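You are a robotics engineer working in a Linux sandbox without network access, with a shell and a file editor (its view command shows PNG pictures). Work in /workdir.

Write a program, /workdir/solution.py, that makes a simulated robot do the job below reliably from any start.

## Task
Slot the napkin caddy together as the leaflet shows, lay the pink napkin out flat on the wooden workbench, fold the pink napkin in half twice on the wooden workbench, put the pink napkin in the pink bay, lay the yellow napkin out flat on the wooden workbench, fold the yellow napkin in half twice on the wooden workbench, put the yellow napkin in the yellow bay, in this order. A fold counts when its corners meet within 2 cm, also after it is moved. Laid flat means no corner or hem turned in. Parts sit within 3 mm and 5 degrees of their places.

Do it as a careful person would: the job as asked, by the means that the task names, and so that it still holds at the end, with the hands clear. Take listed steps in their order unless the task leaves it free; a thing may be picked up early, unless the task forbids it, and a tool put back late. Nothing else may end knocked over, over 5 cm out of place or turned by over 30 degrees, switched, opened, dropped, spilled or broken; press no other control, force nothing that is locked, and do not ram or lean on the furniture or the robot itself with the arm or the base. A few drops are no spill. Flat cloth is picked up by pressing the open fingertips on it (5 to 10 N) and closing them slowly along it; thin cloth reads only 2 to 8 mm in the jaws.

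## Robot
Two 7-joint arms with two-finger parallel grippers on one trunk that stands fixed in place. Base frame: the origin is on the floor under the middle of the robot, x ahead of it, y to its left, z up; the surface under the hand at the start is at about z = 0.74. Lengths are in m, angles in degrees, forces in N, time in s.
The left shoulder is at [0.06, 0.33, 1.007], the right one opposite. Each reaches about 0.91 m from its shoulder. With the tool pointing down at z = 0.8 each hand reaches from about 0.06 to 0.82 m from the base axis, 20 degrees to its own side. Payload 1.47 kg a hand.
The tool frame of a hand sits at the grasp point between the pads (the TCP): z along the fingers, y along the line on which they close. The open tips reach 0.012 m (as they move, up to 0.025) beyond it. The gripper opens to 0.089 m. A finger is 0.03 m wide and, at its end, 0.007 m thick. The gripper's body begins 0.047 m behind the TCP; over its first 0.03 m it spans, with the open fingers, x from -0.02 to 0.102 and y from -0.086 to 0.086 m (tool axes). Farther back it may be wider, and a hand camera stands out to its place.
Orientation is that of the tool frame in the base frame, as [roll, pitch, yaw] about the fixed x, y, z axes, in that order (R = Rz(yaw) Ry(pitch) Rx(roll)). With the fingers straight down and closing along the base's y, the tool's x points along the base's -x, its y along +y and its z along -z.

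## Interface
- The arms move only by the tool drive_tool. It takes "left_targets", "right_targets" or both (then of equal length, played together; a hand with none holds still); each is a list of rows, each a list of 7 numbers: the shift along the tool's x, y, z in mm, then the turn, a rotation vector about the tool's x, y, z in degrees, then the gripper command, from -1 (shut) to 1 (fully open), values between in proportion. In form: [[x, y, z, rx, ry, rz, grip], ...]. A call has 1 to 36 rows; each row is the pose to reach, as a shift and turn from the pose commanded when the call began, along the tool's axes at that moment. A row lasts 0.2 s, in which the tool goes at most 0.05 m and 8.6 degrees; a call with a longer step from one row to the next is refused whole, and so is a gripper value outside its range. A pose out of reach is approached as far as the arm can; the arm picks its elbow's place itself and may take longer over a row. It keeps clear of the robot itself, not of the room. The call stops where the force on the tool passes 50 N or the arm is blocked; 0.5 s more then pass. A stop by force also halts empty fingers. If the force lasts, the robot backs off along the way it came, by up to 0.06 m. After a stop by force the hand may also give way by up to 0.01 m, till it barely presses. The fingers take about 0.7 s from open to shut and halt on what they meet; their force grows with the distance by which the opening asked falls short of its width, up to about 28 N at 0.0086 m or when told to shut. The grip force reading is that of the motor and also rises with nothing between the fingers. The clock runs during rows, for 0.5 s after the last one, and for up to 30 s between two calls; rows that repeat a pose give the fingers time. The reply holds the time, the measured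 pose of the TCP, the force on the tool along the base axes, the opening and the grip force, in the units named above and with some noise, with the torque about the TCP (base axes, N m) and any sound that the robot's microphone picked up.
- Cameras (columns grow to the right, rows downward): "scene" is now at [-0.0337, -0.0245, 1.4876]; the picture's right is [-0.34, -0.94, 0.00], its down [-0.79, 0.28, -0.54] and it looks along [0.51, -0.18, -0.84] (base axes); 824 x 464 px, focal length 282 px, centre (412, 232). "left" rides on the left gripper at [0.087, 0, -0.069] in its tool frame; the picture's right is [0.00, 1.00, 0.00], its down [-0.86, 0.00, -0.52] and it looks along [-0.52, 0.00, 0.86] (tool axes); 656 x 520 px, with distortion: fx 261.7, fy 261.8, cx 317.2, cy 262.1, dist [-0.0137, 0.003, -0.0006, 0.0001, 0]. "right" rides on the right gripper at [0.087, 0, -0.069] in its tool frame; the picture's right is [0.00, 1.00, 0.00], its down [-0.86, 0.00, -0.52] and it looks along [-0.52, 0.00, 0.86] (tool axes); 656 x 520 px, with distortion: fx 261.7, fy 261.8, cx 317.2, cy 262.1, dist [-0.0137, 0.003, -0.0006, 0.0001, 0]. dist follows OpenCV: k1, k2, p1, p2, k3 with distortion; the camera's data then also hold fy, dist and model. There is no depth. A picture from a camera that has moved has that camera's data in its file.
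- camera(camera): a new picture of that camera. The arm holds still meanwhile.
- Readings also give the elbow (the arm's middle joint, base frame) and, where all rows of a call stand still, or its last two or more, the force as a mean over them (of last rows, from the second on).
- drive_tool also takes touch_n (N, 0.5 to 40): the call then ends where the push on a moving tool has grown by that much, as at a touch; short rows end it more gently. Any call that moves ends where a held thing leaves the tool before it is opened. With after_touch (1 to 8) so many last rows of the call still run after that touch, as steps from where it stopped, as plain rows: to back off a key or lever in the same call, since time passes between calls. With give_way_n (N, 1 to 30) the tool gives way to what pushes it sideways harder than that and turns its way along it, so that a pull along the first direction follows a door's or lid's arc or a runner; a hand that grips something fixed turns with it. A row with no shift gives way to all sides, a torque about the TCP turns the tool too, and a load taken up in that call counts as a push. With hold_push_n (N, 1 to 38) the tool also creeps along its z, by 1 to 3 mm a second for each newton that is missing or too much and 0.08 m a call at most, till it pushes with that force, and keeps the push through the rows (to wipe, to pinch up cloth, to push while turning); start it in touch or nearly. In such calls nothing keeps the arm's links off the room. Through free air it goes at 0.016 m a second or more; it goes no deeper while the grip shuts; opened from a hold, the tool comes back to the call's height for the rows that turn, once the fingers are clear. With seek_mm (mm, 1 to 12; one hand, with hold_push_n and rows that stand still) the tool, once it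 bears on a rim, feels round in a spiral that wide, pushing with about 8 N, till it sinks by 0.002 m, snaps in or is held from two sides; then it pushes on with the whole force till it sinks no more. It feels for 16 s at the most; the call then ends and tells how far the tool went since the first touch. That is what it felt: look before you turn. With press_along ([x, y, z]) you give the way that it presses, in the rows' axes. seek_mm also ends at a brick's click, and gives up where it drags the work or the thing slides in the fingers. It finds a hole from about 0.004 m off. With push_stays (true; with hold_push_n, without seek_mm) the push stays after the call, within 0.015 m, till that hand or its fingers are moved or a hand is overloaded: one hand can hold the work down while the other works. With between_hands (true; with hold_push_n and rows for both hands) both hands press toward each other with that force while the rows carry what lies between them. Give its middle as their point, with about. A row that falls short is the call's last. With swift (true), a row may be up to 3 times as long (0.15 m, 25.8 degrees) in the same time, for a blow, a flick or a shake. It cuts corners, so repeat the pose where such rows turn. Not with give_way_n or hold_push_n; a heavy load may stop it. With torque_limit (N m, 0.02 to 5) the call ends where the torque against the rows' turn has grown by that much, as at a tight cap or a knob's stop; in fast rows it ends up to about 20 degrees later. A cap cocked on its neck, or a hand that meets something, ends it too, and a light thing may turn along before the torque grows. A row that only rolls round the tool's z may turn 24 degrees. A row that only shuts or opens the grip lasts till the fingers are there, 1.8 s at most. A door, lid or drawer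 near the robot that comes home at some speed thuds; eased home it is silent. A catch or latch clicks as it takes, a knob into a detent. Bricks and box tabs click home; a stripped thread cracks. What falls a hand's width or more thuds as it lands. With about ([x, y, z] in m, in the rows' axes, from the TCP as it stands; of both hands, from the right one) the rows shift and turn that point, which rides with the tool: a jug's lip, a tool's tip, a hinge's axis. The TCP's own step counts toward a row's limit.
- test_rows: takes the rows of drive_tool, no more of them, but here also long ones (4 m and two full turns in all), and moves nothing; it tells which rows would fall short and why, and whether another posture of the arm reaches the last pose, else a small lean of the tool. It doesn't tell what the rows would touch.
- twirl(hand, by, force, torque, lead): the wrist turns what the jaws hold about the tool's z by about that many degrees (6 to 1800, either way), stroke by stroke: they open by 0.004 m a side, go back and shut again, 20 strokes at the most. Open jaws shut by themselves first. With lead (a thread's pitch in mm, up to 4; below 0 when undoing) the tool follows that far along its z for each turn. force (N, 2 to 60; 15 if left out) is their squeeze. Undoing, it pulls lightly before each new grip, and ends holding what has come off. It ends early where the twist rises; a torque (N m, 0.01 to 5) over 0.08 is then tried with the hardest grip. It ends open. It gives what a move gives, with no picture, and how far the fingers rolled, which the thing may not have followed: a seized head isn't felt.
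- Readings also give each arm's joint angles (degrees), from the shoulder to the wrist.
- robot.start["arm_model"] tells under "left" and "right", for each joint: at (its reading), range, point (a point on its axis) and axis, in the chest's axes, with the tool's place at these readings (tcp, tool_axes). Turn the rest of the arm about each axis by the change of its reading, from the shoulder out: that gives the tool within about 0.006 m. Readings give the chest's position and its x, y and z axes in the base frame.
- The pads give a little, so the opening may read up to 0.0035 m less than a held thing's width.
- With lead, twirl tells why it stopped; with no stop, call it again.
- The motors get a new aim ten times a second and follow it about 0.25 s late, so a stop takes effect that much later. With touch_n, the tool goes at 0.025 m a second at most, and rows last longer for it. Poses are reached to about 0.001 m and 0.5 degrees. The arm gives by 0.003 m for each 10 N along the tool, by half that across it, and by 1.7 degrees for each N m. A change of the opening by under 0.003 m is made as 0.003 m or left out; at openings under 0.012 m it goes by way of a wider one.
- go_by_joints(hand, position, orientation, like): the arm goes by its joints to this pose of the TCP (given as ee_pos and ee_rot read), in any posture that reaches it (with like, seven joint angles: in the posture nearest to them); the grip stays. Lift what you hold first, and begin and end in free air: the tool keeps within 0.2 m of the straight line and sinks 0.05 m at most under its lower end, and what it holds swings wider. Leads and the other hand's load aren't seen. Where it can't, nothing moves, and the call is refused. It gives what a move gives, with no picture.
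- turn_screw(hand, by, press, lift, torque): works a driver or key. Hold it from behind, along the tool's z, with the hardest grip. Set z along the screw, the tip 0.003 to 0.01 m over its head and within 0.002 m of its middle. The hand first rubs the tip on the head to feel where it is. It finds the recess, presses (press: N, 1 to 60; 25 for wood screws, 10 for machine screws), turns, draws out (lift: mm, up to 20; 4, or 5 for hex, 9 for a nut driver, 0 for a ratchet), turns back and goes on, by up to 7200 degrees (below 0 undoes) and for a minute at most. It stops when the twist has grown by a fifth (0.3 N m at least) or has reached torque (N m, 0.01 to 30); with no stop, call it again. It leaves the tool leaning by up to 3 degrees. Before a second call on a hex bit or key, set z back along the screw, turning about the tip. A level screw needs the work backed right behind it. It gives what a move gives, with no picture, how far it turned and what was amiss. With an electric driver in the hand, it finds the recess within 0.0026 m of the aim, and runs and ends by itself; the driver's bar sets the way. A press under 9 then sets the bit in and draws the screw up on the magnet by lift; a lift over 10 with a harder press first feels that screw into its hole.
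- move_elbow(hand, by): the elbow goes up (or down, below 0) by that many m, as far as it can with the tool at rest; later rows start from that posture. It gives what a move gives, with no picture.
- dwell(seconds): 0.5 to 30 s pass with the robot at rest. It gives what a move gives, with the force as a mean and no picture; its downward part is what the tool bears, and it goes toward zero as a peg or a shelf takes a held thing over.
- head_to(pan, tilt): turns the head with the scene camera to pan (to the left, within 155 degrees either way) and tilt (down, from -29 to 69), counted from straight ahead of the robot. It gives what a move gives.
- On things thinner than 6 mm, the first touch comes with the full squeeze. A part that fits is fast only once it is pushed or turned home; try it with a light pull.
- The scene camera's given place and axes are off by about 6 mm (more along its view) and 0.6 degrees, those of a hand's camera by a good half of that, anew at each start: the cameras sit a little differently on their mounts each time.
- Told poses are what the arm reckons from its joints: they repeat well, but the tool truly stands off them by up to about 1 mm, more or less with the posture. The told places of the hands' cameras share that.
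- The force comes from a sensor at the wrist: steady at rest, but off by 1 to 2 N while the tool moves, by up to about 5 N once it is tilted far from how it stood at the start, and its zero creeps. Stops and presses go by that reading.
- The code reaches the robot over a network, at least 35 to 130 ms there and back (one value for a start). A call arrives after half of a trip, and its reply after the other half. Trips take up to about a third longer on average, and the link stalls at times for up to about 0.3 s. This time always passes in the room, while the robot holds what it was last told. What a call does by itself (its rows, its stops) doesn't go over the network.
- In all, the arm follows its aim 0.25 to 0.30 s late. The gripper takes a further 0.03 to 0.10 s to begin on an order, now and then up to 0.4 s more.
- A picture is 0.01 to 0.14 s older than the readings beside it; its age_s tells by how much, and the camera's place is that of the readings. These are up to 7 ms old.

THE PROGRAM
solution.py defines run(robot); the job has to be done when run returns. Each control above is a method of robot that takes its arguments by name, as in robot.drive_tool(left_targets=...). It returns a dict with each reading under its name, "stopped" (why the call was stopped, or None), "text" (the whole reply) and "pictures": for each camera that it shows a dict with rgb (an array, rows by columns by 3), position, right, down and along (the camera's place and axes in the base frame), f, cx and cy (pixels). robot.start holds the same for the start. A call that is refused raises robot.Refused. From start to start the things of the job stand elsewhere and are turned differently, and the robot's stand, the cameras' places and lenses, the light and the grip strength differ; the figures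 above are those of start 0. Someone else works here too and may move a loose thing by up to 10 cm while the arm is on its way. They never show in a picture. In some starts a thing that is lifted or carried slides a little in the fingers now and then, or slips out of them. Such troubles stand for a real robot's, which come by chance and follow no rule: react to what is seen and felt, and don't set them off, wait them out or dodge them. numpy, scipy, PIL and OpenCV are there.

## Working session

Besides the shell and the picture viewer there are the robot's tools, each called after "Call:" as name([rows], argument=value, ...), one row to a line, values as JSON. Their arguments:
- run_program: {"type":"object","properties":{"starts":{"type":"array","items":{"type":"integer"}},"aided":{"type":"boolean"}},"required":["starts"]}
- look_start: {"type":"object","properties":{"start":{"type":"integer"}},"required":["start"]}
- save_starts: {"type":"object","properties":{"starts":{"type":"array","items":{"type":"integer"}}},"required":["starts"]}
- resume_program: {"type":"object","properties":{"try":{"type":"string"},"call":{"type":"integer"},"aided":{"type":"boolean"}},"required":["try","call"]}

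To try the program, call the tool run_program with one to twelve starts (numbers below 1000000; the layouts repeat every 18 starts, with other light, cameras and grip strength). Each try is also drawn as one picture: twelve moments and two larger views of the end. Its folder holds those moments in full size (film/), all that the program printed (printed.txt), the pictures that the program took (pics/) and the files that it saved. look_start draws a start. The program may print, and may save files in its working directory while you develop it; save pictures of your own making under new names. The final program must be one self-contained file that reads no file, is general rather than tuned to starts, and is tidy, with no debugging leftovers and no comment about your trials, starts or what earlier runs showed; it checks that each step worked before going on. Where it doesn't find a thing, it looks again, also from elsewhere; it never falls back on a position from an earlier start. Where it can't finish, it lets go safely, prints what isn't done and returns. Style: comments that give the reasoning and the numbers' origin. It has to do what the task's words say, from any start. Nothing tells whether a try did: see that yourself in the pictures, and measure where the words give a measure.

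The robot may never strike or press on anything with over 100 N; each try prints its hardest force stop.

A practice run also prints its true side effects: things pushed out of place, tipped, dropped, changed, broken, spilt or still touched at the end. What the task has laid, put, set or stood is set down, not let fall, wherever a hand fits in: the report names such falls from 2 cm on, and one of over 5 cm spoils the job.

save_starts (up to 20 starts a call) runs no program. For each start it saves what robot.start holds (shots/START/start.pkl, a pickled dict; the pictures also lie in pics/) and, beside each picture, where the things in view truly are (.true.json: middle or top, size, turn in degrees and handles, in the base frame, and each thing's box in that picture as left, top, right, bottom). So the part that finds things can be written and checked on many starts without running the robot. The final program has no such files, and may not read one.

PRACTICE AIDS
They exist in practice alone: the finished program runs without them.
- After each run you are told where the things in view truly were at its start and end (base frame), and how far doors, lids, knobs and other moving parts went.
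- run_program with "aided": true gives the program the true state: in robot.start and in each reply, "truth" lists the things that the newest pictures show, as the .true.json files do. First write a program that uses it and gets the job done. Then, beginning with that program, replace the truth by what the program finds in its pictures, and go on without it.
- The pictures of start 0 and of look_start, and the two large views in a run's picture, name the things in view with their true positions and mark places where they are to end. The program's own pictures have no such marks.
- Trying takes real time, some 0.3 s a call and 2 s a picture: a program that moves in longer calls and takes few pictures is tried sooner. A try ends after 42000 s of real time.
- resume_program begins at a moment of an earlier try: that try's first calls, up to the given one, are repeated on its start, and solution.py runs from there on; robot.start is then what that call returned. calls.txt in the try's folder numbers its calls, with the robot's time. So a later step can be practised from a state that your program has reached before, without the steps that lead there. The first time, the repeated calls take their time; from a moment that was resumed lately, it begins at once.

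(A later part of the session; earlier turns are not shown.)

```bash
cd /workdir; cat dev/p8_fold.py dev/p9_run.py dev/dbg.py
```

```text
HALF = NAPKIN / 2
# The way of a hem that is folded over: angle about the fold, share of the full radius, share of the hand's
# turn. It keeps inside the circle, since a taut flap would drag the lower half along.
ARC = ((10, 1, 0.05), (30, 0.97, 0.15), (55, 0.93, 0.3), (90, 0.85, 0.55), (120, 0.85, 0.8), (145, 0.9, 1), (160, 0.93, 1))
FACE_TILT = 70              # fingers this far from upright take an overhang by its faces
LAYER_EDGE = 0.025          # see corner_shade
EDGE_GAP = 0.004            # between the lower fingertip and the bench's edge


def fold_path(axis, radius, out, yaw, rolls, miss, drop):
    """Takes fingertips from one side of a fold's axis to the other. They end above the mirror place, shifted by miss."""
    path = [tip_pose(axis + radius * k * np.cos(np.radians(angle)) * out + miss * angle / 180, CLOTH_Z + radius * k * np.sin(np.radians(angle)),
                     yaw, 0, rolls[0] + share * (rolls[1] - rolls[0])) for angle, k, share in ARC]
    return path + [tip_pose(axis - radius * out + miss, CLOTH_Z + drop, yaw, 0, rolls[1])]


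def undotted(top):
    """The logarithm of a top view's brightness, with the dots wiped out."""
    light = ndimage.gaussian_filter(np.log(top.rgb.sum(2) + 1.0), 0.5)
    return ndimage.grey_opening(light, footprint=cv2.getStructuringElement(cv2.MORPH_ELLIPSE, (7, 7)))


def corner_shade(outline, folded, toward):
    """The steepest change of brightness, per mm, from 11 to 42 mm inside the corner that lies toward a direction.
    Smooth cloth stays under 2 %; the edge of a layer that falls short or is turned up makes 3 to 6 %."""
    slope = ndimage.gaussian_gradient_magnitude(undotted(outline.top), 1.2) * (ndimage.distance_transform_edt(outline.mask) > 5)
    axes = np.array([folded.ahead, folded.left])
    depths = np.mgrid[11:42, 11:42].reshape(2, -1).T / 1000
    return np.sort(outline.top.sample(slope, folded.middle + (folded.size / 2 - depths) * np.sign(axes @ toward) @ axes))[-25]


def first_fold(worker, colour, space, square, fussy):
    """Folds the far half toward the robot. The jaws close on the hem's lip from both sides without pressing on
    the bench, and carrying it over bends the lip back straight; a pinch would leave a crease that props
    the corners apart. Returns the strip's Rectangle."""
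    ahead, left, crease = square.ahead, square.left, HALF - LIP
    # Cloth shears easily, so a napkin often lies as a slight rhombus. Steering the hem makes up for half of
    # that; more would twist it, since the fold line turns along.
    aside = np.clip(0.25 * square.tips[:, 1] @ [-1, -1, 1, 1] - 0.0008, -0.004, 0.004)
    axes = abreast(square.middle + 0.001 * ahead, 0.80, NAPKIN - 0.04, CAMERAS_OUTWARD, square.yaw)
    worker.travel({h: pose(q[:2] + (crease + 0.003) * ahead, *q[2:6], PINCH_GAP) for h, q in axes.items()})
    low = BENCH + 0.0025 + tip_reach(PINCH_GAP)
    worker.move({h: [pose(z=low + 0.0035), pose(z=low), pose()] for h in HANDS}, step=0.02)
    worker.move({h: [pose(q[:2] + crease * ahead, gap=0)] for h, q in axes.items()})
    log('LIP', [worker.opening(h) for h in HANDS], 'aside', aside)
    if not holding(worker, HANDS) or abs(worker.opening("left") - worker.opening("right")) > 0.00025:     # one holds two layers
        let_go(worker, HANDS)
        raise Spoilt("the hem of the " + colour + " napkin could not be gripped")
    worker.move({h: fold_path(q[:2], crease, ahead, q[3], (0, 0), 0.002 * ahead + aside * left, 0.01) for h, q in axes.items()}, step=0.02)
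    let_go(worker, HANDS)
    worker.last_seen[colour] = square.middle - HALF / 2 * ahead
    outline = see_napkin(worker, colour, space, 0.3)
    strip = Rectangle(outline, square.yaw)
    # Corners that miss each other by 12 mm make the strip 6 mm too wide at that end.
    even = strip.fits([HALF, NAPKIN], 0.012, 0.01, 0.012) and np.abs(strip.end_spans(0) - 0.1265).max() < 0.0065
    log('NOTE shade1', [round(1000 * corner_shade(outline, strip, side * left - ahead)) for side in (1, -1)], even)
    if not even or (fussy and max(corner_shade(outline, strip, side * left - ahead) for side in (1, -1)) > LAYER_EDGE):
        raise Spoilt("the first fold of the " + colour + " napkin is uneven")
    return strip


def overhang(worker, colour, space, folded, turn, over):
    """Turns a folded napkin and slides it till it stands out over the bench's left edge. Returns the place
    just off that edge which is on the napkin's middle line, and the napkin's Rectangle."""
    size = folded.size[::-1] if turn else folded.size
    point, out = np.array([0, space.left]), np.array([0, 1.0])
    x = max(space.near + 0.11, 0.33)            # the arm folds no closer
    for attempt in range(5):
        by = heading(out) - 90 + turn - folded.yaw
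        goal = crossing(point + (over - size[1] / 2) * out, direction(heading(out) - 90), np.array([x, 0]), np.array([0, 1]))
        if attempt and abs(by) < 2 and abs((goal - folded.middle) @ out) < 0.003:
            return folded.middle + (EDGE_GAP - (folded.middle - point) @ out) * folded.left, folded
        # The tips stand along a strip; on a square they end up along the edge, well inside it.
        yaw = wound("left", goal, folded.yaw + by / 2 + 90 * (size[1] < 0.2 and not turn), 180) - by / 2
        slide(worker, "left", pose(folded.middle, 0, yaw, 0, 0, FULL_GAP), goal, by)
        worker.last_seen[colour], turn = goal, 0
        outline = see_napkin(worker, colour, space, 0.3)
        folded = Rectangle(outline, heading(out) - 90)
        if not folded.fits(size, [0.01, 0.025], 0.01, 0.018):
            break
        # What stands out droops and looks short, so the other end tells where the napkin lies.
        folded.middle, folded.size[1] = folded.middle + (size[1] - folded.size[1]) / 2 * folded.left, size[1]
        point, out = bench_edge(outline.top, np.array([0, 1])) or (point, out)
        space.left = point[1]
        log('EDGE', point, out, 'over', (folded.middle - point) @ out + size[1] / 2)
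    raise Spoilt("the folded " + colour + " napkin could not be slid to the bench's edge")


def face_grip(worker, place, out, sweep):
    """The left hand takes all layers of an overhang: the lower finger comes in 30 mm low, rises till it bears
    the cloth, and stays there while the upper one shuts. It ends the rise with a sweep outward, since a corner
    that hangs straight down would else be folded under. Returns the hand's yaw and whether it shut."""
    yaw = wound("left", place, heading(out) + 90)
    across = np.array([*(-np.cos(np.radians(FACE_TILT)) * out), np.sin(np.radians(FACE_TILT))])

    def lower_tip(back, below, gap):
        middle = np.array([*(place + back * out), BENCH + 0.001 - below]) + gap / 2 * across
        return tip_pose(middle, middle[2], yaw, 0, -FACE_TILT, gap, tip_reach(gap))

    outside = lower_tip(0.05, 0.03, 0.06)
    worker.park("right")
    worker.travel({"left": pose(outside, 0.9, *outside[3:])})
    worker.go("left", outside, lower_tip(0.02, 0.03, 0.06), step=0.03)
    rise = lower_tip(0, 0.03, 0.06), lower_tip(0, 0.014, 0.06), lower_tip(sweep, 0, 0.06)
    if worker.go("left", *rise, step=0.005, touch_n=8):
        return yaw, False
    worker.go("left", *(lower_tip(sweep, 0, gap) for gap in (0.045, 0.03, 0.014, 0, 0)))
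    log('FACE', worker.opening('left'))
    return yaw, True


def take_overhang(worker, colour, space, folded, turn, over, aside, sweep, layers):
    """Slides a folded napkin over the edge and grips it there, so far beside its middle toward the robot.
    Returns the place at the edge, the hand's yaw and the napkin's Rectangle."""
    for attempt in range(3):
        place, folded = overhang(worker, colour, space, folded, turn * (attempt == 0), over + 0.003 * attempt)
        place = place - aside * folded.ahead
        yaw, shut = face_grip(worker, place, folded.left, sweep)
        if shut and holding(worker, ["left"], layers):
            return place, yaw, folded
        doubled = shut and worker.opening("left") >= layers[1]          # a corner is folded under, and would stay so
        if shut:
            worker.go("left", *(pose(z=worker.aim["left"][2] + gap / 2, gap=gap) for gap in (0.014, 0.03)))
        worker.shift("left", [*(0.05 * folded.left), 0], step=0.02)
        worker.go("left", pose(z=0.9))
        if doubled:
            break
    raise Spoilt("the " + colour + " napkin could not be gripped at the bench's edge")


def second_fold(worker, colour, space, strip, fussy):
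    """Folds the strip's left half onto its right half. A pinch from above would miss the lower layer,
    so the end is taken by its faces at the bench's edge. Returns the square's Rectangle."""
    place, yaw, strip = take_overhang(worker, colour, space, strip, 0, 0.022, 0, 0, TWO_LAYERS)
    ahead, out, end_roll = strip.ahead, strip.left, 40
    *arc, end = fold_path(strip.middle, (place - strip.middle) @ out, out, yaw, (-FACE_TILT, end_roll), 0.007 * out, 0.014)
    worker.go("left", *arc, step=0.02, turn=6)
    worker.go("left", end, step=0.01)
    # The lower finger keeps its height while the jaws open, then slips out from under the hem.
    rise = np.sin(np.radians(end_roll)) / 2
    worker.go("left", *(pose(end[:2] - back * out, end[2] + gap * rise + up, gap=gap)
                        for gap, back, up in ((0.014, 0, 0), (0.03, 0, 0), (0.03, 0.02, 0.005), (0.03, 0.04, 0.085))), step=0.01)
    worker.last_seen[colour] = strip.middle - HALF / 2 * out
    outline = see_napkin(worker, colour, space, 0.3)
    square = Rectangle(outline, strip.yaw)
    # Layers that miss each other widen the square, or notch its corner.
    even = square.fits(HALF, 0.012, 0.007, 0.012) and max(square.end_spans(axis).max() for axis in (0, 1)) < HALF + 0.0075
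    log('NOTE shade', round(1000 * corner_shade(outline, square, -ahead - out)), even)
    if not even or (fussy and corner_shade(outline, square, -ahead - out) > LAYER_EDGE):
        raise Spoilt("the second fold of the " + colour + " napkin is uneven")
    return square


def hand_over(worker, depth):
    """Passes the napkin from the left hand to the right one, which alone reaches the bays. It hangs as a
    diamond with its corners on top; each hand comes in square to one of the two upper sides."""
    corner = np.array([0.42, max(0.05, worker.caddy.xy[1] + 0.25), 1.0])
    down_left, down_right = unit([0, 1, -1]), unit([0, -1, -1])

    def hold(hand, left, right, gap):
        tips = corner + left * down_left + right * down_right
        return tip_pose(tips, tips[2], CAMERAS_OUTWARD[hand], -45, 0, gap)

    peek(worker, 'lifted', 'left')
    worker.go("left", hold("left", 0.02, depth, 0), step=0.03)
    if not holding(worker, ["left"]):
        return False
    worker.travel({"right": hold("right", -0.05, 0.058, 0.07)})
    worker.go("right", hold("right", 0.018, 0.058, 0.07), step=0.02)
    peek(worker, 'around', 'right')
    worker.still({"right": [0, 0]})
    peek(worker, 'shut', 'right')
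    log('OVER', [worker.opening(h) for h in HANDS])
    # Fewer than four layers within 18 mm of the edge mean that the corners do not meet.
    passed = worker.opening("right") > FOUR_LAYERS[0]
    giver, way = ("left", down_right) if passed else ("right", down_left)
    worker.still({giver: [0.04]})
    worker.shift(giver, -0.06 * way)
    peek(worker, 'lgone', 'right')
    if passed:
        worker.go("right", tip_pose(corner[:2] + [0, -0.11], 0.98, CAMERAS_OUTWARD["right"]), step=0.025)
    worker.park(giver)
    peek(worker, 'upright', 'right')
    return passed and holding(worker, ["right"])


def bay_of(caddy, colour):
    """A bay's middle, and the way from the divider to it."""
    away = caddy.axes[:2, 0] * (1 if colour == "yellow" else -1)
    return caddy.xy + BAY_X * away, away


def bay_path(caddy, colour):
    """The way of drawing a hanging napkin in over one side of its bay that strains the wrist least, or None.
    The camera stays off the divider, and the fingers point back at the napkin, as they did when they took it."""
    middle, away = bay_of(caddy, colour)
    middle = middle - 0.006 * away          # the napkin is held that far beside its middle
    options = []
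    for side, winding in itertools.product((90, -90), (0, -360)):
        yaw = heading(-away) + winding
        ahead = direction(yaw + side)
        path = [tip_pose(middle + along * ahead, z, yaw, 0, lean_toward(-ahead, yaw, tilt)) for along, z, tilt in (
            (-0.16, 0.98, 0), (-0.16, 0.9, 0), (-0.12, 0.86, 0), (-0.07, 0.82, 8), (-0.01, 0.79, 16), (0.038, 0.768, 16))]
        if all(reach_left("right", q) > 0.005 and room_left("right", q) > 0.005 for q in path):
            strain = max(150, *(abs(q[3] - wrist_middle("right", q)) for q in path))
            options.append((strain + 100 * (side > 0), len(options), path))
    return min(options)[2] if options else None


def lay_in_bay(worker, colour):
    """Looks at the caddy on the way, then lays down what the right hand holds.
    Returns the direction in which it drew the napkin, or None if it could not."""
    path = bay_path(worker.caddy, colour)
    if path:
        worker.go("right", tip_pose((worker.caddy.xy + path[0][:2]) / 2, 0.99, path[0][3]), pose(), pose(), step=0.025)
        worker.caddy = base_in(worker.view("right"), worker.caddy) or worker.caddy
        peek(worker, 'turned', 'right')
        path = bay_path(worker.caddy, colour)
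        log('BAY', worker.caddy.origin, worker.caddy.yaw, path and path[-1])
    if not path or not holding(worker, ["right"]):
        return None
    worker.go("right", *path, step=0.025)
    peek(worker, 'laid', 'right')
    worker.go("right", pose(gap=0.014), pose(gap=0.028), pose(z=0.88), step=0.02)
    peek(worker, 'up', 'right')
    return unit(path[-1][:2] - path[0][:2])


def dotted(top):
    """Where a top view shows the napkins' dots, which are small spots at least 8 % paler than the cloth round
    them, and the hem beyond the last dots, which is much brighter than the bay's floor."""
    pale = ndimage.gaussian_filter(paleness(top.rgb), 1)
    labels, _ = ndimage.label(ndimage.white_tophat(pale, size=7) > 0.08)
    sizes = np.bincount(labels.ravel())
    near = ndimage.distance_transform_edt(~((sizes > 4) & (sizes < 60))[labels]) < 8
    dots, light = ndimage.distance_transform_edt(near) > 7, undotted(top)
    return dots | ndimage.binary_dilation(dots, iterations=5) & (light > np.median(light[dots]) - 0.27) if dots.any() else dots


def napkin_in_bay(worker, colour, height):
    """The outline of what lies in a bay, or None. Only the dots tell it from the floor."""
    middle, _ = bay_of(worker.caddy, colour)
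    view = worker.look("right", middle, height, wound("right", middle, worker.caddy.yaw + 90, 180))
    state(colour, 'INBAY')
    return napkin_outline(view, colour, middle, 0.13, BASE_Z + 0.007, dotted, least=0.002)


def put_in_bay(worker, colour, space, square, fussy):
    """Takes the folded napkin by all four layers close to its corners, so that they stay together, and lays
    it in its bay. If it does not lie there as a square with its corners together, it is taken out again."""
    depth, sweep = 0.015, 0.005
    place, yaw, square = take_overhang(worker, colour, space, square, -90, EDGE_GAP + sweep + depth, HALF / 2 - 0.02, sweep, FOUR_LAYERS)
    peek(worker, 'face', 'left')
    # Bending the gripped corner up past its yield creases all layers alike; in the bay they then point down together.
    worker.go("left", *(tip_pose(place - back * square.left, z, yaw, 0, roll) for back, z, roll in (
        (0, 0.752, -60), (0.006, 0.749, -20), (0.008, 0.748, 5), (0.03, 0.8, 0), (0.08, 0.88, 0))), step=0.022)
    drawn = lay_in_bay(worker, colour) if hand_over(worker, depth) else None
    if drawn is not None:
        middle, away = bay_of(worker.caddy, colour)
        for height in (0.3, 0.24):
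            outline = napkin_in_bay(worker, colour, height)
            square = outline and Rectangle(outline, worker.caddy.yaw)
            if square and np.linalg.norm(square.middle - middle) < 0.025 and square.fits(HALF, 0.014, 0.016, 0.016):
                log('NOTE shade bay', round(1000 * corner_shade(outline, square, drawn - away)))
                if not fussy or corner_shade(outline, square, drawn - away) < LAYER_EDGE:
                    return
        if outline:
            yaw = wound("right", middle, heading(-away))
            across = direction(yaw + 90)
            pinch(worker, {"right": (middle + (np.clip((outline.middle - middle) @ across, -0.02, 0.02) + 0.02) * across, across, yaw)}, 0.04, BASE_Z + 0.006)
    set_down(worker, colour, space)
    raise Spoilt("the " + colour + " napkin did not get into its bay folded")


def set_down(worker, colour, space):
    """Whatever cloth a hand still holds is laid on the bare bench; it may hang 0.27 below the fingertips."""
    for hand in HANDS:
        if worker.gap[hand] == 0 and holding(worker, [hand]):
            place = space.middle - [0, 0.07 * (hand == "right")]
            worker.park(other(hand))
            worker.go(hand, pose(z=1.1), pose(place - [0.04, 0], 1.08, CAMERAS_OUTWARD[hand], 0, 0), pose(place + [0.04, 0], 0.785), step=0.03)
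            worker.last_seen[colour] = place
            let_go(worker, [hand])


def stow_napkin(worker, colour, later):
    """One napkin's three steps. After a step that went wrong it is laid out anew."""
    dice = np.random.default_rng(0)
    space = survey(worker)
    if later:
        clear_space(worker, colour, later, space)
    for attempt in range(15):
        try:
            square = lay_flat(worker, colour, later, space, attempt > 0, dice)
            state(colour, 'FLAT')
            fussy = attempt < 5         # the test by shade is dropped in the end, in case a shadow keeps failing it
            strip = first_fold(worker, colour, space, square, fussy)
            state(colour, 'FOLD1')
            square = second_fold(worker, colour, space, strip, fussy)
            state(colour, 'FOLD2')
            put_in_bay(worker, colour, space, square, fussy)
            return
        except Spoilt as trouble:
            log('SPOILT', trouble)
            reason = str(trouble)
    raise Failed(reason)


def run(robot):
    worker = Worker(robot)
    jobs = [("slot the caddy together", assemble, ()),
            ("lay out, fold and put away the pink napkin", stow_napkin, ("pink", "yellow")),
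            ("lay out, fold and put away the yellow napkin", stow_napkin, ("yellow", None))]
    for done, (_, job, arguments) in enumerate(jobs):
        try:
            job(worker, *arguments)
        except (Failed, robot.Refused) as trouble:      # each step puts down what it holds before it gives up
            log('FAILED', trouble)
            print("Not done: %s (%s)." % ("; ".join(name for name, _, _ in jobs[done:]), trouble))
            break
    worker.park(*HANDS)

# ---- development only ----
import pickle, time, json
np.set_printoptions(precision=4, suppress=True, linewidth=200)
_LOG = open('log.txt', 'a')
_T0 = time.time()
DBG = {'n': 0, 'truth': None, 'sim': 0, 'calls': 0, 'all': {}}
def log(*a):
    print('[%5.0f %6.1f c%d]' % (time.time() - _T0, DBG['sim'], DBG['calls']), *a, file=_LOG); _LOG.flush()
def TR(name):
    return (TRS(name) or [None])[0]
def TRS(name):
    return DBG['all'].get(name, [])
def _note(tr):
    DBG['truth'] = tr
    for n in {t['name'] for t in tr or []}: DBG['all'][n] = [t for t in tr if t['name'] == n]
class Spy:
    def __init__(s, r):
        s._r = r; s.start = r.start; s.Refused = r.Refused; _note(r.start.get('truth')); s.last = r.start
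    def __getattr__(s, name):
        f = getattr(s._r, name)
        def g(**kw):
            if name == 'camera' and DBG['sim'] > DBG.get('limit', 1e9): raise Failed('dev time limit')
            out = f(**kw); DBG['calls'] += 1
            if 'truth' in out: _note(out['truth'])
            if 'time_s' in out: DBG['sim'] = out['time_s']; s.last = out
            if name == 'camera':
                DBG['n'] += 1
                p = dict(out['pictures'][kw['camera']]); rgb = p.pop('rgb')
                nm = 'v%03d' % DBG['n']
                cv2.imwrite(nm + '.png', rgb[:, :, ::-1])
                pickle.dump({'cam': p, 'name': kw['camera'], 'truth': out.get('truth'), 'state': {k: v for k, v in s.last.items() if k not in ('pictures', 'truth', 'text')}}, open(nm + '.pkl', 'wb'))
                log('   pic', nm, kw['camera'])
            elif name in ('drive_tool', 'go_by_joints'):
                hs = [h for h in HANDS if h + '_targets' in kw or kw.get('hand') == h]
                log('  ', {k: v for k, v in kw.items() if 'targets' not in k} or '', *['%s%s%s F%s o%.4f j7=%.0f' % (h[0], out[h + '_ee_pos'], out[h + '_ee_rot'], out.get(h + '_mean force', out[h + '_contact_force']), out[h + '_opening'], out[h + '_joint angles'][6]) for h in hs], out['stopped'] or '', *[l for l in out['text'].split('\n') if ':' not in l or 'sound' in l or 'short' in l])
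            return out
        return g
def state(colour, tag=''):
    T = TR(colour + ' napkin'); fresh = any(t['name'] == colour + ' napkin' for t in DBG['truth'] or [])
    if T:
        c = np.array(T['own_corners']); d = [int(1000 * np.linalg.norm(c[i] - c[j])) for i, j in ((0, 1), (1, 2), (2, 3), (3, 0), (0, 2), (1, 3))]
        if tag == 'FLAT':
            far = np.argsort(-c[:, 0]); o = sorted(far[:2], key=lambda i: -c[i, 1]) + sorted(far[2:], key=lambda i: -c[i, 1])
            DBG['order'] = [o[3], o[1], o[0], o[2]]; DBG['colour'] = colour
        log('STATE', tag, 'open', T['lies_open'], 'top', T['top_z'], 'd', d, c.tolist(), '' if fresh else 'STALE')
def peek(worker, tag, hand):
    if DBG['truth'] is None: return
    for cam in (hand, 'scene', other(hand)):
        worker.picture(cam)
        T = [t for t in DBG['truth'] or [] if t['name'] == DBG['colour'] + ' napkin']
        if T: break
    else: return log('TP', tag, 'unseen')
    c = np.array(T[0]['own_corners'])[DBG['order']]; f = lambda v: ','.join('%d' % round(x * 1000) for x in v)
    d = worker.tool(hand).into(c); sp = max(np.linalg.norm(a - b) for a in c for b in c)
    log('TP', tag, 'v%d' % DBG['n'], hand, 'D', f(d[0]), 'BAC', *[f(x - d[0]) for x in d[1:]], 'sp %.0f' % (sp * 1000))
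_run = run
def run(robot):
    DBG['salt'] = int(abs(robot.start['left_ee_pos'][0]) * 1e4 + robot.start['pictures']['scene']['rgb'][::7, ::7].sum())
    _run(Spy(robot))
```

```bash
cd /workdir; cat dev/p6_outline.py dev/p3_hands.py; cat dev/exp63.py dev/exp12.py
```

```text
NAPKIN = 0.2555             # side of a napkin, measured on one lying flat
DOT_PITCH = 0.00884         # its dots form a square lattice that runs along the diagonals


def fit_line(points):
    """Middle, direction (first to last point) and scatter of a run of points."""
    middle = points.mean(0)
    _, spread, axes = np.linalg.svd(points - middle, full_matrices=False)
    along = axes[0] * np.sign(axes[0] @ (points[-1] - points[0]) or 1.0)
    return middle, along, spread[1] / np.sqrt(len(points))


def crossing(point_a, along_a, point_b, along_b):
    return point_a + along_a * np.linalg.lstsq(np.column_stack([along_a, -along_b]), point_b - point_a, rcond=None)[0][0]


def paleness(rgb):
    """Peaks on the white dots of either napkin, whatever the shade."""
    red, green = hues(rgb, 0.6)
    return -np.abs(red - green)


class Outline:
    """A napkin's silhouette on a top view: points 1 mm apart, anticlockwise from above."""

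    def __init__(self, top, mask):
        self.top, self.mask = top, mask
        contour = max(cv2.findContours(mask.astype(np.uint8), cv2.RETR_EXTERNAL, cv2.CHAIN_APPROX_NONE)[0], key=len)
        points = top.place(ndimage.gaussian_filter1d(contour[:, 0, ::-1].astype(float), 1.2, axis=0, mode="wrap"))
        following = np.roll(points, -1, 0)
        area = np.sum(points[:, 0] * following[:, 1] - points[:, 1] * following[:, 0]) / 2
        points = points if area > 0 else points[::-1]
        loop = np.vstack([points, points[:1]])
        run = np.concatenate([[0], np.cumsum(np.linalg.norm(np.diff(loop, axis=0), axis=1))])
        self.points = np.column_stack([np.interp(np.arange(0, run[-1], 0.001), run, c) for c in loop.T])
        self.area = mask.sum() * top.cell ** 2
        self.middle = top.grid[mask].mean(0)
        self.dots = paleness(top.rgb)
        self.whole = not (ndimage.binary_dilation(mask, iterations=3) & ~top.seen).any()

    def run(self, start, stop):
        return self.points[np.arange(start, stop, 1 if stop > start else -1) % len(self.points)]

    def hem(self, index, reach=14):
        """The point of the outline at an index, and the outward normal there."""
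        middle, along, _ = fit_line(self.run(index - reach, index + reach + 1))
        return middle, np.array([along[1], -along[0]])

    def leaves(self, start, out):
        """Where a straight way from inside leaves the cloth."""
        way = start + np.arange(0, 0.25, 0.001)[:, None] * out
        return way[(self.top.sample(self.mask, way) > 0.5).argmin()]

    def touches(self, outline, within=0.015):
        return outline is not None and cKDTree(self.points).query(outline.points)[0].min() < within

    def rectangle(self):
        """The rectangle that the outline follows, with each side on the median of its stretch of
        outline. Returns its corners, anticlockwise, and how far each is from the cloth."""
        corners = cv2.boxPoints(cv2.minAreaRect(self.points.astype(np.float32) * 1000)).astype(float) / 1000
        corners = corners[np.argsort([heading(c - self.middle) for c in corners])]
        sides = []
        for a, b in zip(corners, np.roll(corners, -1, 0)):
            along, length = unit(b - a), np.linalg.norm(b - a)
            offset = self.points - a
            run, depth = offset @ along, offset @ [-along[1], along[0]]
            near = (np.abs(run / length - 0.5) < 0.38) & (depth < 0.03)
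            if near.sum() < 20:
                sides.append((a, along))
                continue
            line = cv2.fitLine(self.points[near].astype(np.float32) * 1000, cv2.DIST_L1, 0, 0.01, 0.001).ravel()
            sides.append((line[2:] / 1000, line[:2]))
        corners = np.array([crossing(*sides[k - 1], *sides[k]) for k in range(4)])
        return corners, cKDTree(self.points).query(corners)[0]

    def lattice(self, place, radius=0.011):
        """Direction (mod 90 degrees) and clearness of the dot lattice round a place."""
        offset = self.top.grid - place
        near = self.mask & (np.abs(offset).max(2) < 2.5 * radius)
        near &= ndimage.binary_erosion(self.mask, iterations=2)
        if near.sum() < 100:
            return 0.0, 0.0
        offset = offset[near]
        weight = np.exp(-(offset ** 2).sum(1) / (2 * radius ** 2))
        dots = self.dots[near] - np.average(self.dots[near], weights=weight)
        angles = np.arange(0, 180, 3.0)
        along = offset @ direction(angles)
        # A raised patch looks coarser and a sloping one finer, so three pitches are tried.
        waves = np.max([np.abs((weight * dots) @ np.exp(2j * np.pi * along / (DOT_PITCH * k))) for k in (0.88, 1.0, 1.12)], 0)
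        both = np.sqrt(waves[:30] * waves[30:]) / np.sqrt(weight.sum() * (weight * dots ** 2).sum())
        return angles[both.argmax()], both.max()

    def corners(self):
        """Every sharp bend of the outline, with how much it looks like a corner of the cloth itself."""
        back, ahead = np.roll(self.points, 25, 0) - self.points, np.roll(self.points, -25, 0) - self.points
        opening = np.degrees(np.arctan2(ahead[:, 0] * back[:, 1] - ahead[:, 1] * back[:, 0], (back * ahead).sum(1))) % 360
        smooth = ndimage.gaussian_filter1d(opening, 3, mode="wrap")
        found = []
        for index in np.flatnonzero((smooth == ndimage.minimum_filter1d(smooth, 41, mode="wrap")) & (smooth < 135)):
            first, second = fit_line(self.run(index - 10, index - 42)), fit_line(self.run(index + 10, index + 42))
            out = -unit(first[1] + second[1])
            near = self.run(index - 12, index + 13)
            index += int((near @ out).argmax()) - 12
            tip = self.points[index % len(self.points)]
            angle = np.degrees(np.arccos(np.clip(first[1] @ second[1], -1, 1)))
            rows, clear = self.lattice(tip - 0.024 * out)
            skew = [abs(wrap(heading(leg[1]) - rows - 45, 90)) for leg in (first, second)]
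            found.append(dict(index=index % len(self.points), tip=tip, out=out, angle=angle, skew=skew, clear=clear,
                              blunt=(crossing(*first[:2], *second[:2]) - tip) @ out, rough=max(first[2], second[2])))
        return found


def napkin_outline(view, colour, centre, half, z, allowed=None, cell=0.001, least=0.005):
    """The largest patch of a napkin's colour, with its white dots filled in; None if there is none."""
    top = TopView(view, centre, half, z, cell)
    mask = colour_masks(top.rgb, top.wood)[colour] & top.seen
    if allowed is not None:
        mask &= allowed(top)
    mask = mask.astype(np.uint8)
    mask = cv2.morphologyEx(mask, cv2.MORPH_CLOSE, cv2.getStructuringElement(cv2.MORPH_ELLIPSE, (7, 7)))
    mask = cv2.morphologyEx(mask, cv2.MORPH_OPEN, np.ones((3, 3), np.uint8))
    labels, count = ndimage.label(mask)
    if count == 0:
        return None
    sizes = np.bincount(labels.ravel())[1:]
    if sizes.max() < least / top.cell ** 2:
        return None
    return Outline(top, ndimage.binary_fill_holes(labels == sizes.argmax() + 1))


class Rectangle:
    """A flat or folded napkin: its middle, its size along its axes, and their yaw nearest to a guess."""

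    def __init__(self, outline, yaw):
        corners, self.gaps = outline.rectangle()
        sides = np.roll(corners, -1, 0) - corners
        turns = np.array([wrap(heading(side) - yaw, 90) for side in sides])
        self.yaw = yaw + np.average(turns, weights=np.linalg.norm(sides, axis=1))
        self.ahead, self.left = direction(self.yaw), direction(self.yaw + 90)
        self.middle = corners.mean(0)
        axes = np.column_stack([self.ahead, self.left])
        self.size = 2 * np.abs((corners - self.middle) @ axes).mean(0)
        self.points = (outline.points - self.middle) @ axes
        # Where the cloth reaches farthest along the diagonals: far left, far right, near left, near right.
        self.tips = self.points[(self.points @ [[1, 1, -1, -1], [1, -1, 1, -1]]).argmax(0)]
        beyond = (np.abs(self.points) - self.size / 2).max(1)
        self.bulge, self.dent = beyond.max(), -beyond.min()
        log('RECT', self.middle, round(self.yaw, 1), (self.size * 1000).round(1), (self.gaps * 1000).round(1), round(self.bulge * 1000, 1), round(self.dent * 1000, 1), 'spans', (1000 * np.array([self.end_spans(0), self.end_spans(1)])).round().ravel(), 'far', round(1000 * np.linalg.norm(self.tips[0] - self.tips[1]), 1))

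    def span(self, axis, aside):
        """The cloth's extent along an axis, so far beside the middle."""
        band = self.points[np.abs(self.points[:, 1 - axis] - aside) < 0.008, axis]
        return np.median(band[band > 0]) - np.median(band[band < 0]) if (band > 0).any() and (band < 0).any() else 0.0

    def end_spans(self, axis):
        """The extent along an axis close to either side, where the corners show in it."""
        return np.array([self.span(axis, side * (self.size[1 - axis] / 2 - 0.02)) for side in (1, -1)])

    def fits(self, size, under, over, rough):
        """True if no side is more than under or over a size, and the outline strays by no more than rough."""
        off = self.size - size
        return (off + under).min() > 0 and off.max() < over and max(self.gaps.max(), self.bulge, self.dent) < rough


def bench_edge(top, outward):
    """The edge of the bench's top that faces along a base axis, as a point and its outward normal, or None.
    Red less blue is over twice as high on the wood as on the floor, also where the wood is overexposed."""
    masks = colour_masks(top.rgb, top.wood)
    warmth = ndimage.gaussian_filter(top.rgb[..., 0].astype(float) - top.rgb[..., 2], 1)
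    labels, count = ndimage.label(top.seen & (warmth > 0.58 * np.median(warmth[masks["wood"] & top.seen])))
    if count == 0:
        return None
    bench = labels == np.bincount(labels.ravel())[1:].argmax() + 1
    depth = np.where(bench, top.grid @ outward, -np.inf)
    last = bench & (depth == depth.max(np.abs(outward).argmax(), keepdims=True))
    hidden = ndimage.binary_opening(masks["pink"] | masks["yellow"]) | ~top.seen
    points = top.grid[last & ~ndimage.binary_dilation(hidden, iterations=4, border_value=1)]
    inliers = points
    for tolerance in (0.01, 0.004, 0.002):
        if len(inliers) < 50:
            return None
        line = cv2.fitLine(inliers.astype(np.float32) * 1000, cv2.DIST_L1, 0, 0.01, 0.001).ravel().astype(float)
        point, normal = line[2:] / 1000, np.array([line[1], -line[0]])
        inliers = points[np.abs((points - point) @ normal) < tolerance]
    normal *= np.sign(normal @ outward)
    return (point + top.cell / 2 * normal, normal) if normal @ outward > 0.95 and len(inliers) > len(points) / 2 else None


BENCH = 0.74
TRAVEL_Z = 0.93             # a board in the hand then clears the divider's top (0.848) by 15 mm
PARKING = {"left": pose((0.27, 0.47), 1.0, 110.0, 0, 0), "right": pose((0.27, -0.55), 1.0, -110.0, 0, 0)}


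def other(hand):
    return HANDS[hand == "left"]


def reach_left(hand, q):
    """Metres of reach to spare. From the arm model: the wrist's centre is 0.247 behind the TCP and
    0.076 beside the tool's axis, and upper arm and forearm span 0.645."""
    along = tool_axes(q)[:, 2]
    wrist = q[:3] - 0.247 * along - [*SHOULDER[hand], 1.007]
    return 0.645 - np.hypot(np.linalg.norm(wrist - (wrist @ along) * along) - 0.076, wrist @ along)


def room_left(hand, q):
    """Metres to spare toward the shoulder: the elbow folds no further than to 0.18 from it at the
    bench's level, and to 0.12 at 0.3 above."""
    wrist = q[:2] - 0.247 * tool_axes(q)[:2, 2]
    return np.linalg.norm(wrist - SHOULDER[hand]) - np.interp(q[2], (0.766, 1.05), (0.18, 0.12))


def reachable(hand, q, room=0.005):
    return reach_left(hand, q) > 0.008 and room_left(hand, q) > room and abs(q[3] - wrist_middle(hand, q)) < 168


def wound(hand, xy, yaw, period=360.0):
    """Of the yaws that differ by whole periods, the one that leaves the wrist most room."""
    middle = wrist_middle(hand, xy)
    return middle + wrap(yaw - middle, period)


def pose_of(hand, tool, gap=0.0):
    """The pose in which a hand's tool has that frame."""
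    yaw, pitch, roll = Rotation.from_matrix(tool.axes @ FINGERS_DOWN).as_euler("ZYX", degrees=True)
    return pose(tool.xy, tool.origin[2], wound(hand, tool.xy, yaw), pitch, -roll, gap)


def look_pose(hand, xy, height, yaw, pitch=13.0):
    """The camera above a place, or as near to that as the arm gets. Leaning by 13 degrees puts
    the place in the middle of that part of the picture which the fingers leave free."""
    q = pose(xy, BENCH + height, yaw, pitch, 0, FULL_GAP)
    q[:3] -= tool_axes(q) @ CAMERA_IN_TOOL
    while reach_left(hand, q) < 0.015:
        q[:2] += 0.01 * unit(SHOULDER[hand] - q[:2])
    while room_left(hand, q) < 0.01:
        q[0] += 0.01
    return q


class Worker(Arms):
    """The arms with their cameras, and what has been learnt about the bench so far."""

    def __init__(self, robot):
        super().__init__(robot)
        self.mounts = {camera: np.zeros(6) for camera in (*HANDS, "scene")}
        self.parked = set()
        self.caddy = None
        self.last_seen = {}
        self.astray = None          # where a part left the hand short of its seat

    def tool(self, hand):
        return Frame(self.at(hand)[:3], self.axes(hand))

    def view(self, camera):
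        return View(self.picture(camera), camera, self.mounts[camera])

    def travel(self, goals, height=TRAVEL_Z):
        """Empty hands go up, across and down to {hand: pose}."""
        self.parked -= set(goals)
        far = [h for h, q in goals.items() if np.linalg.norm(q[:2] - self.aim[h][:2]) > 0.1 or abs(q[3] - self.aim[h][3]) > 40]
        low = [h for h in goals if self.aim[h][2] < (height if h in far else min(height, goals[h][2])) - 0.01]
        if low:
            self.move({h: [pose(z=height)] for h in low})
        for h in far:
            self.swing(h, np.where(np.arange(7) == 2, max(height, goals[h][2]), goals[h]))
        return self.move({h: [pose(q, max(q[2], self.aim[h][2]), *q[3:]), q, q] for h, q in goals.items()})

    def park(self, *hands):
        goals = {h: PARKING[h] for h in hands if h not in self.parked}
        if goals:
            self.travel(goals)
            self.parked |= set(goals)

    def look(self, hand, xy, height, yaw, pitch=13.0):
        """A picture from above a place, with the other hand out of the way."""
        self.park(other(hand))
        self.travel({hand: look_pose(hand, xy, height, yaw, pitch)})
        return self.view(hand)
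DBG['limit']=3000
_lip=lip_heights
def lip_heights(worker,colour,space,outline):
    c=np.array(TR(colour+' napkin')['own_corners']); n=DBG['n']
    far=np.argsort(-c[:,0]); o=sorted(far[:2],key=lambda i:-c[i,1])+sorted(far[2:],key=lambda i:-c[i,1])
    true=c[o,2].reshape(2,2)-0.741
    try: m=_lip(worker,colour,space,outline)
    except (Failed, worker.robot.Refused): raise
    except Exception as e: m=true; log('NOTE lipcrash',repr(e))
    log('LIPS',colour,n,(1000*true).round().astype(int).ravel().tolist(),(1000*m).round().astype(int).ravel().tolist())
    return m
_nib=napkin_in_bay
def napkin_in_bay(worker,colour,height):
    if colour=='yellow' and DBG['sim']<1900 and not DBG.get('forced'): DBG['forcing']=True; log('NOTE forcing take-out')
    return _nib(worker,colour,height)
_cs=corner_shade
def corner_shade(outline,folded,toward):
    v=_cs(outline,folded,toward)
    if DBG.get('forcing'): log('NOTE true shade',round(1000*v)); return 1.0
    return v
_sd=set_down
def set_down(worker,colour,space):
    if DBG.get('forcing'): DBG['forcing']=False; DBG['forced']=True
    log('NOTE set down',[(worker.gap[h],worker.opening(h)) for h in HANDS])
    return _sd(worker,colour,space)
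DBG['limit']=2300
def crimp(colour):
    r=(5,30)[(DBG['salt']+(colour=='pink'))%2]; log('NOTE crimp',r); return r
```

```bash
cd /workdir; cat dev/p2_camera.py
```

```text
class Frame:
    """A rigid placement: an origin and three axes (columns) in the base frame."""

    def __init__(self, origin, axes):
        self.origin, self.axes = np.array(origin, float), axes

    @classmethod
    def level(cls, xy, z, yaw):
        return cls([xy[0], xy[1], z], turn_z(yaw))

    @property
    def xy(self):
        return self.origin[:2]

    @property
    def yaw(self):
        return heading(self.axes[:, 0])

    def out(self, local):
        return self.origin + np.asarray(local, float) @ self.axes.T

    def into(self, points):
        return (np.asarray(points, float) - self.origin) @ self.axes

    def nudged(self, six):
        """Shifted (mm) and turned (degrees) along and about its own axes."""
        return Frame(self.out(np.asarray(six[:3]) / 1000), self.axes @ Rotation.from_rotvec(six[3:], degrees=True).as_matrix())

    def carried(self, before, after):
        """Where this frame gets to if it rides on something that goes from before to after."""
        return Frame(after.out(before.into(self.origin)), after.axes @ before.axes.T @ self.axes)


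class View:
    """One picture with its camera: maps between base-frame points and pixels."""

    def __init__(self, picture, camera="scene", mount=np.zeros(6)):
        self.rgb, self.camera = picture["rgb"], camera
        axes = np.column_stack([picture["right"], picture["down"], picture["along"]])
        self.told = Frame(picture["position"], Rotation.from_matrix(axes).as_matrix())
        self.frame = self.told.nudged(mount)
        self.lens = np.array([[picture["f"], 0, picture["cx"]], [0, picture.get("fy", picture["f"]), picture["cy"]], [0, 0, 1]])
        self.dist = np.array(picture.get("dist", np.zeros(5)), float)
        self.smooth = cv2.GaussianBlur(self.rgb.astype(np.float32), (0, 0), 0.7)
        self.wood = wood_hue(self.rgb)

    def project(self, points):
        local = self.frame.into(points)
        depth = np.maximum(local[..., 2], 1e-4)
        x, y = np.clip(local[..., 0] / depth, -2, 2), np.clip(local[..., 1] / depth, -2, 2)
        k1, k2, p1, p2, k3 = self.dist
        r2 = x * x + y * y
        radial = 1 + r2 * (k1 + r2 * (k2 + r2 * k3))
        u = x * radial + 2 * p1 * x * y + p2 * (r2 + 2 * x * x)
        v = y * radial + p1 * (r2 + 2 * y * y) + 2 * p2 * x * y
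        return np.stack([u * self.lens[0, 0] + self.lens[0, 2], v * self.lens[1, 1] + self.lens[1, 2]], -1)

    def sees(self, pixels):
        """True where a pixel is in the picture and clear of the hand's own wide-open fingers."""
        u, v = pixels[..., 0], pixels[..., 1]
        inside = (u > 1) & (v > 1) & (u < self.rgb.shape[1] - 2) & (v < self.rgb.shape[0] - 2)
        if self.camera == "scene":
            return inside
        # The open fingers rise from row 440 to row 295, 85 to 190 px either side of the middle.
        side = np.abs(u - self.lens[0, 2])
        return inside & (v < 440) & ((v < 290) | (side < 75) | (side > 150 + 1.1 * (v - 290)))

    def rays(self, pixels):
        flat = cv2.undistortPoints(np.asarray(pixels, float).reshape(-1, 1, 2), self.lens, self.dist).reshape(-1, 2)
        return np.column_stack([flat, np.ones(len(flat))]) @ self.frame.axes.T

    def on_plane(self, pixels, z):
        rays = self.rays(pixels)
        return self.frame.origin + rays * ((z - self.frame.origin[2]) / rays[:, 2])[:, None]


class TopView:
    """A picture redrawn as a map of a level plane: rows run along x, columns along y."""

    def __init__(self, view, centre, half, z, cell=0.001):
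        self.view, self.cell, self.z = view, cell, z
        self.corner = np.asarray(centre[:2]) - half
        count = (2 * np.broadcast_to(half, 2) / cell).astype(int)
        grid = self.place(np.moveaxis(np.indices(count), 0, -1))
        pixels = view.project(np.dstack([grid, np.full(count, z)])).astype(np.float32)
        self.rgb = cv2.remap(view.rgb, pixels[..., 0], pixels[..., 1], cv2.INTER_CUBIC)
        self.seen = view.sees(pixels)
        self.wood = view.wood
        self.grid = grid

    def place(self, cells):
        return self.corner + np.asarray(cells) * self.cell

    def sample(self, image, places):
        cells = (np.asarray(places) - self.corner) / self.cell
        return ndimage.map_coordinates(image.astype(np.float32), np.moveaxis(cells, -1, 0), order=1)


def hues(rgb, blur=0.8):
    """Log ratios red/green and green/blue: shade leaves them alone, a colour cast only shifts them."""
    logs = np.log(cv2.GaussianBlur(rgb.astype(np.float32), (0, 0), blur) + 4.0)
    return logs[..., 0] - logs[..., 1], logs[..., 1] - logs[..., 2]


def wood_hue(rgb):
    """The bench's two ratios and its brightness in this picture; it is the commonest tan thing in view."""
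    red, green = hues(rgb)
    tan = (red > 0.05) & (red < 0.4) & (green > 0.18) & (green < 0.58) & (rgb.max(2) > 60)
    if tan.sum() < 500:
        return 0.2, 0.37, 130.0
    return np.median(red[tan]), np.median(green[tan]), np.median(rgb[..., 1][tan])


def colour_masks(rgb, wood):
    """Sorts pixels by their ratios, counted from the bench's: pink is at (+0.4, -0.55), yellow at
    (0, +0.5), teal at (-1, -0.3), white and grey at (-0.18, -0.31). The cuts lie half way. In bright
    light yellow clips in red and green, which takes it as far as (-0.3, +0.3)."""
    red, green = hues(rgb)
    red, green, light = red - wood[0], green - wood[1], rgb[..., 1] / wood[2]
    lit = rgb.max(2) > 30
    plain = lit & (np.abs(red + 0.18) < 0.13) & (np.abs(green + 0.33) < 0.17)
    return {"pink": lit & (red - green > 0.45) & (red > 0.08),
            "yellow": lit & (red - green < -0.25) & (red > -0.4) & (green > 0.22),
            "teal": lit & (red < -0.55) & (green < 0),
            "wood": lit & (np.abs(red) < 0.13) & (np.abs(green) < 0.17),
            "white": plain & (light > 0.95),
            "grey": plain & (light <= 0.95)}
```

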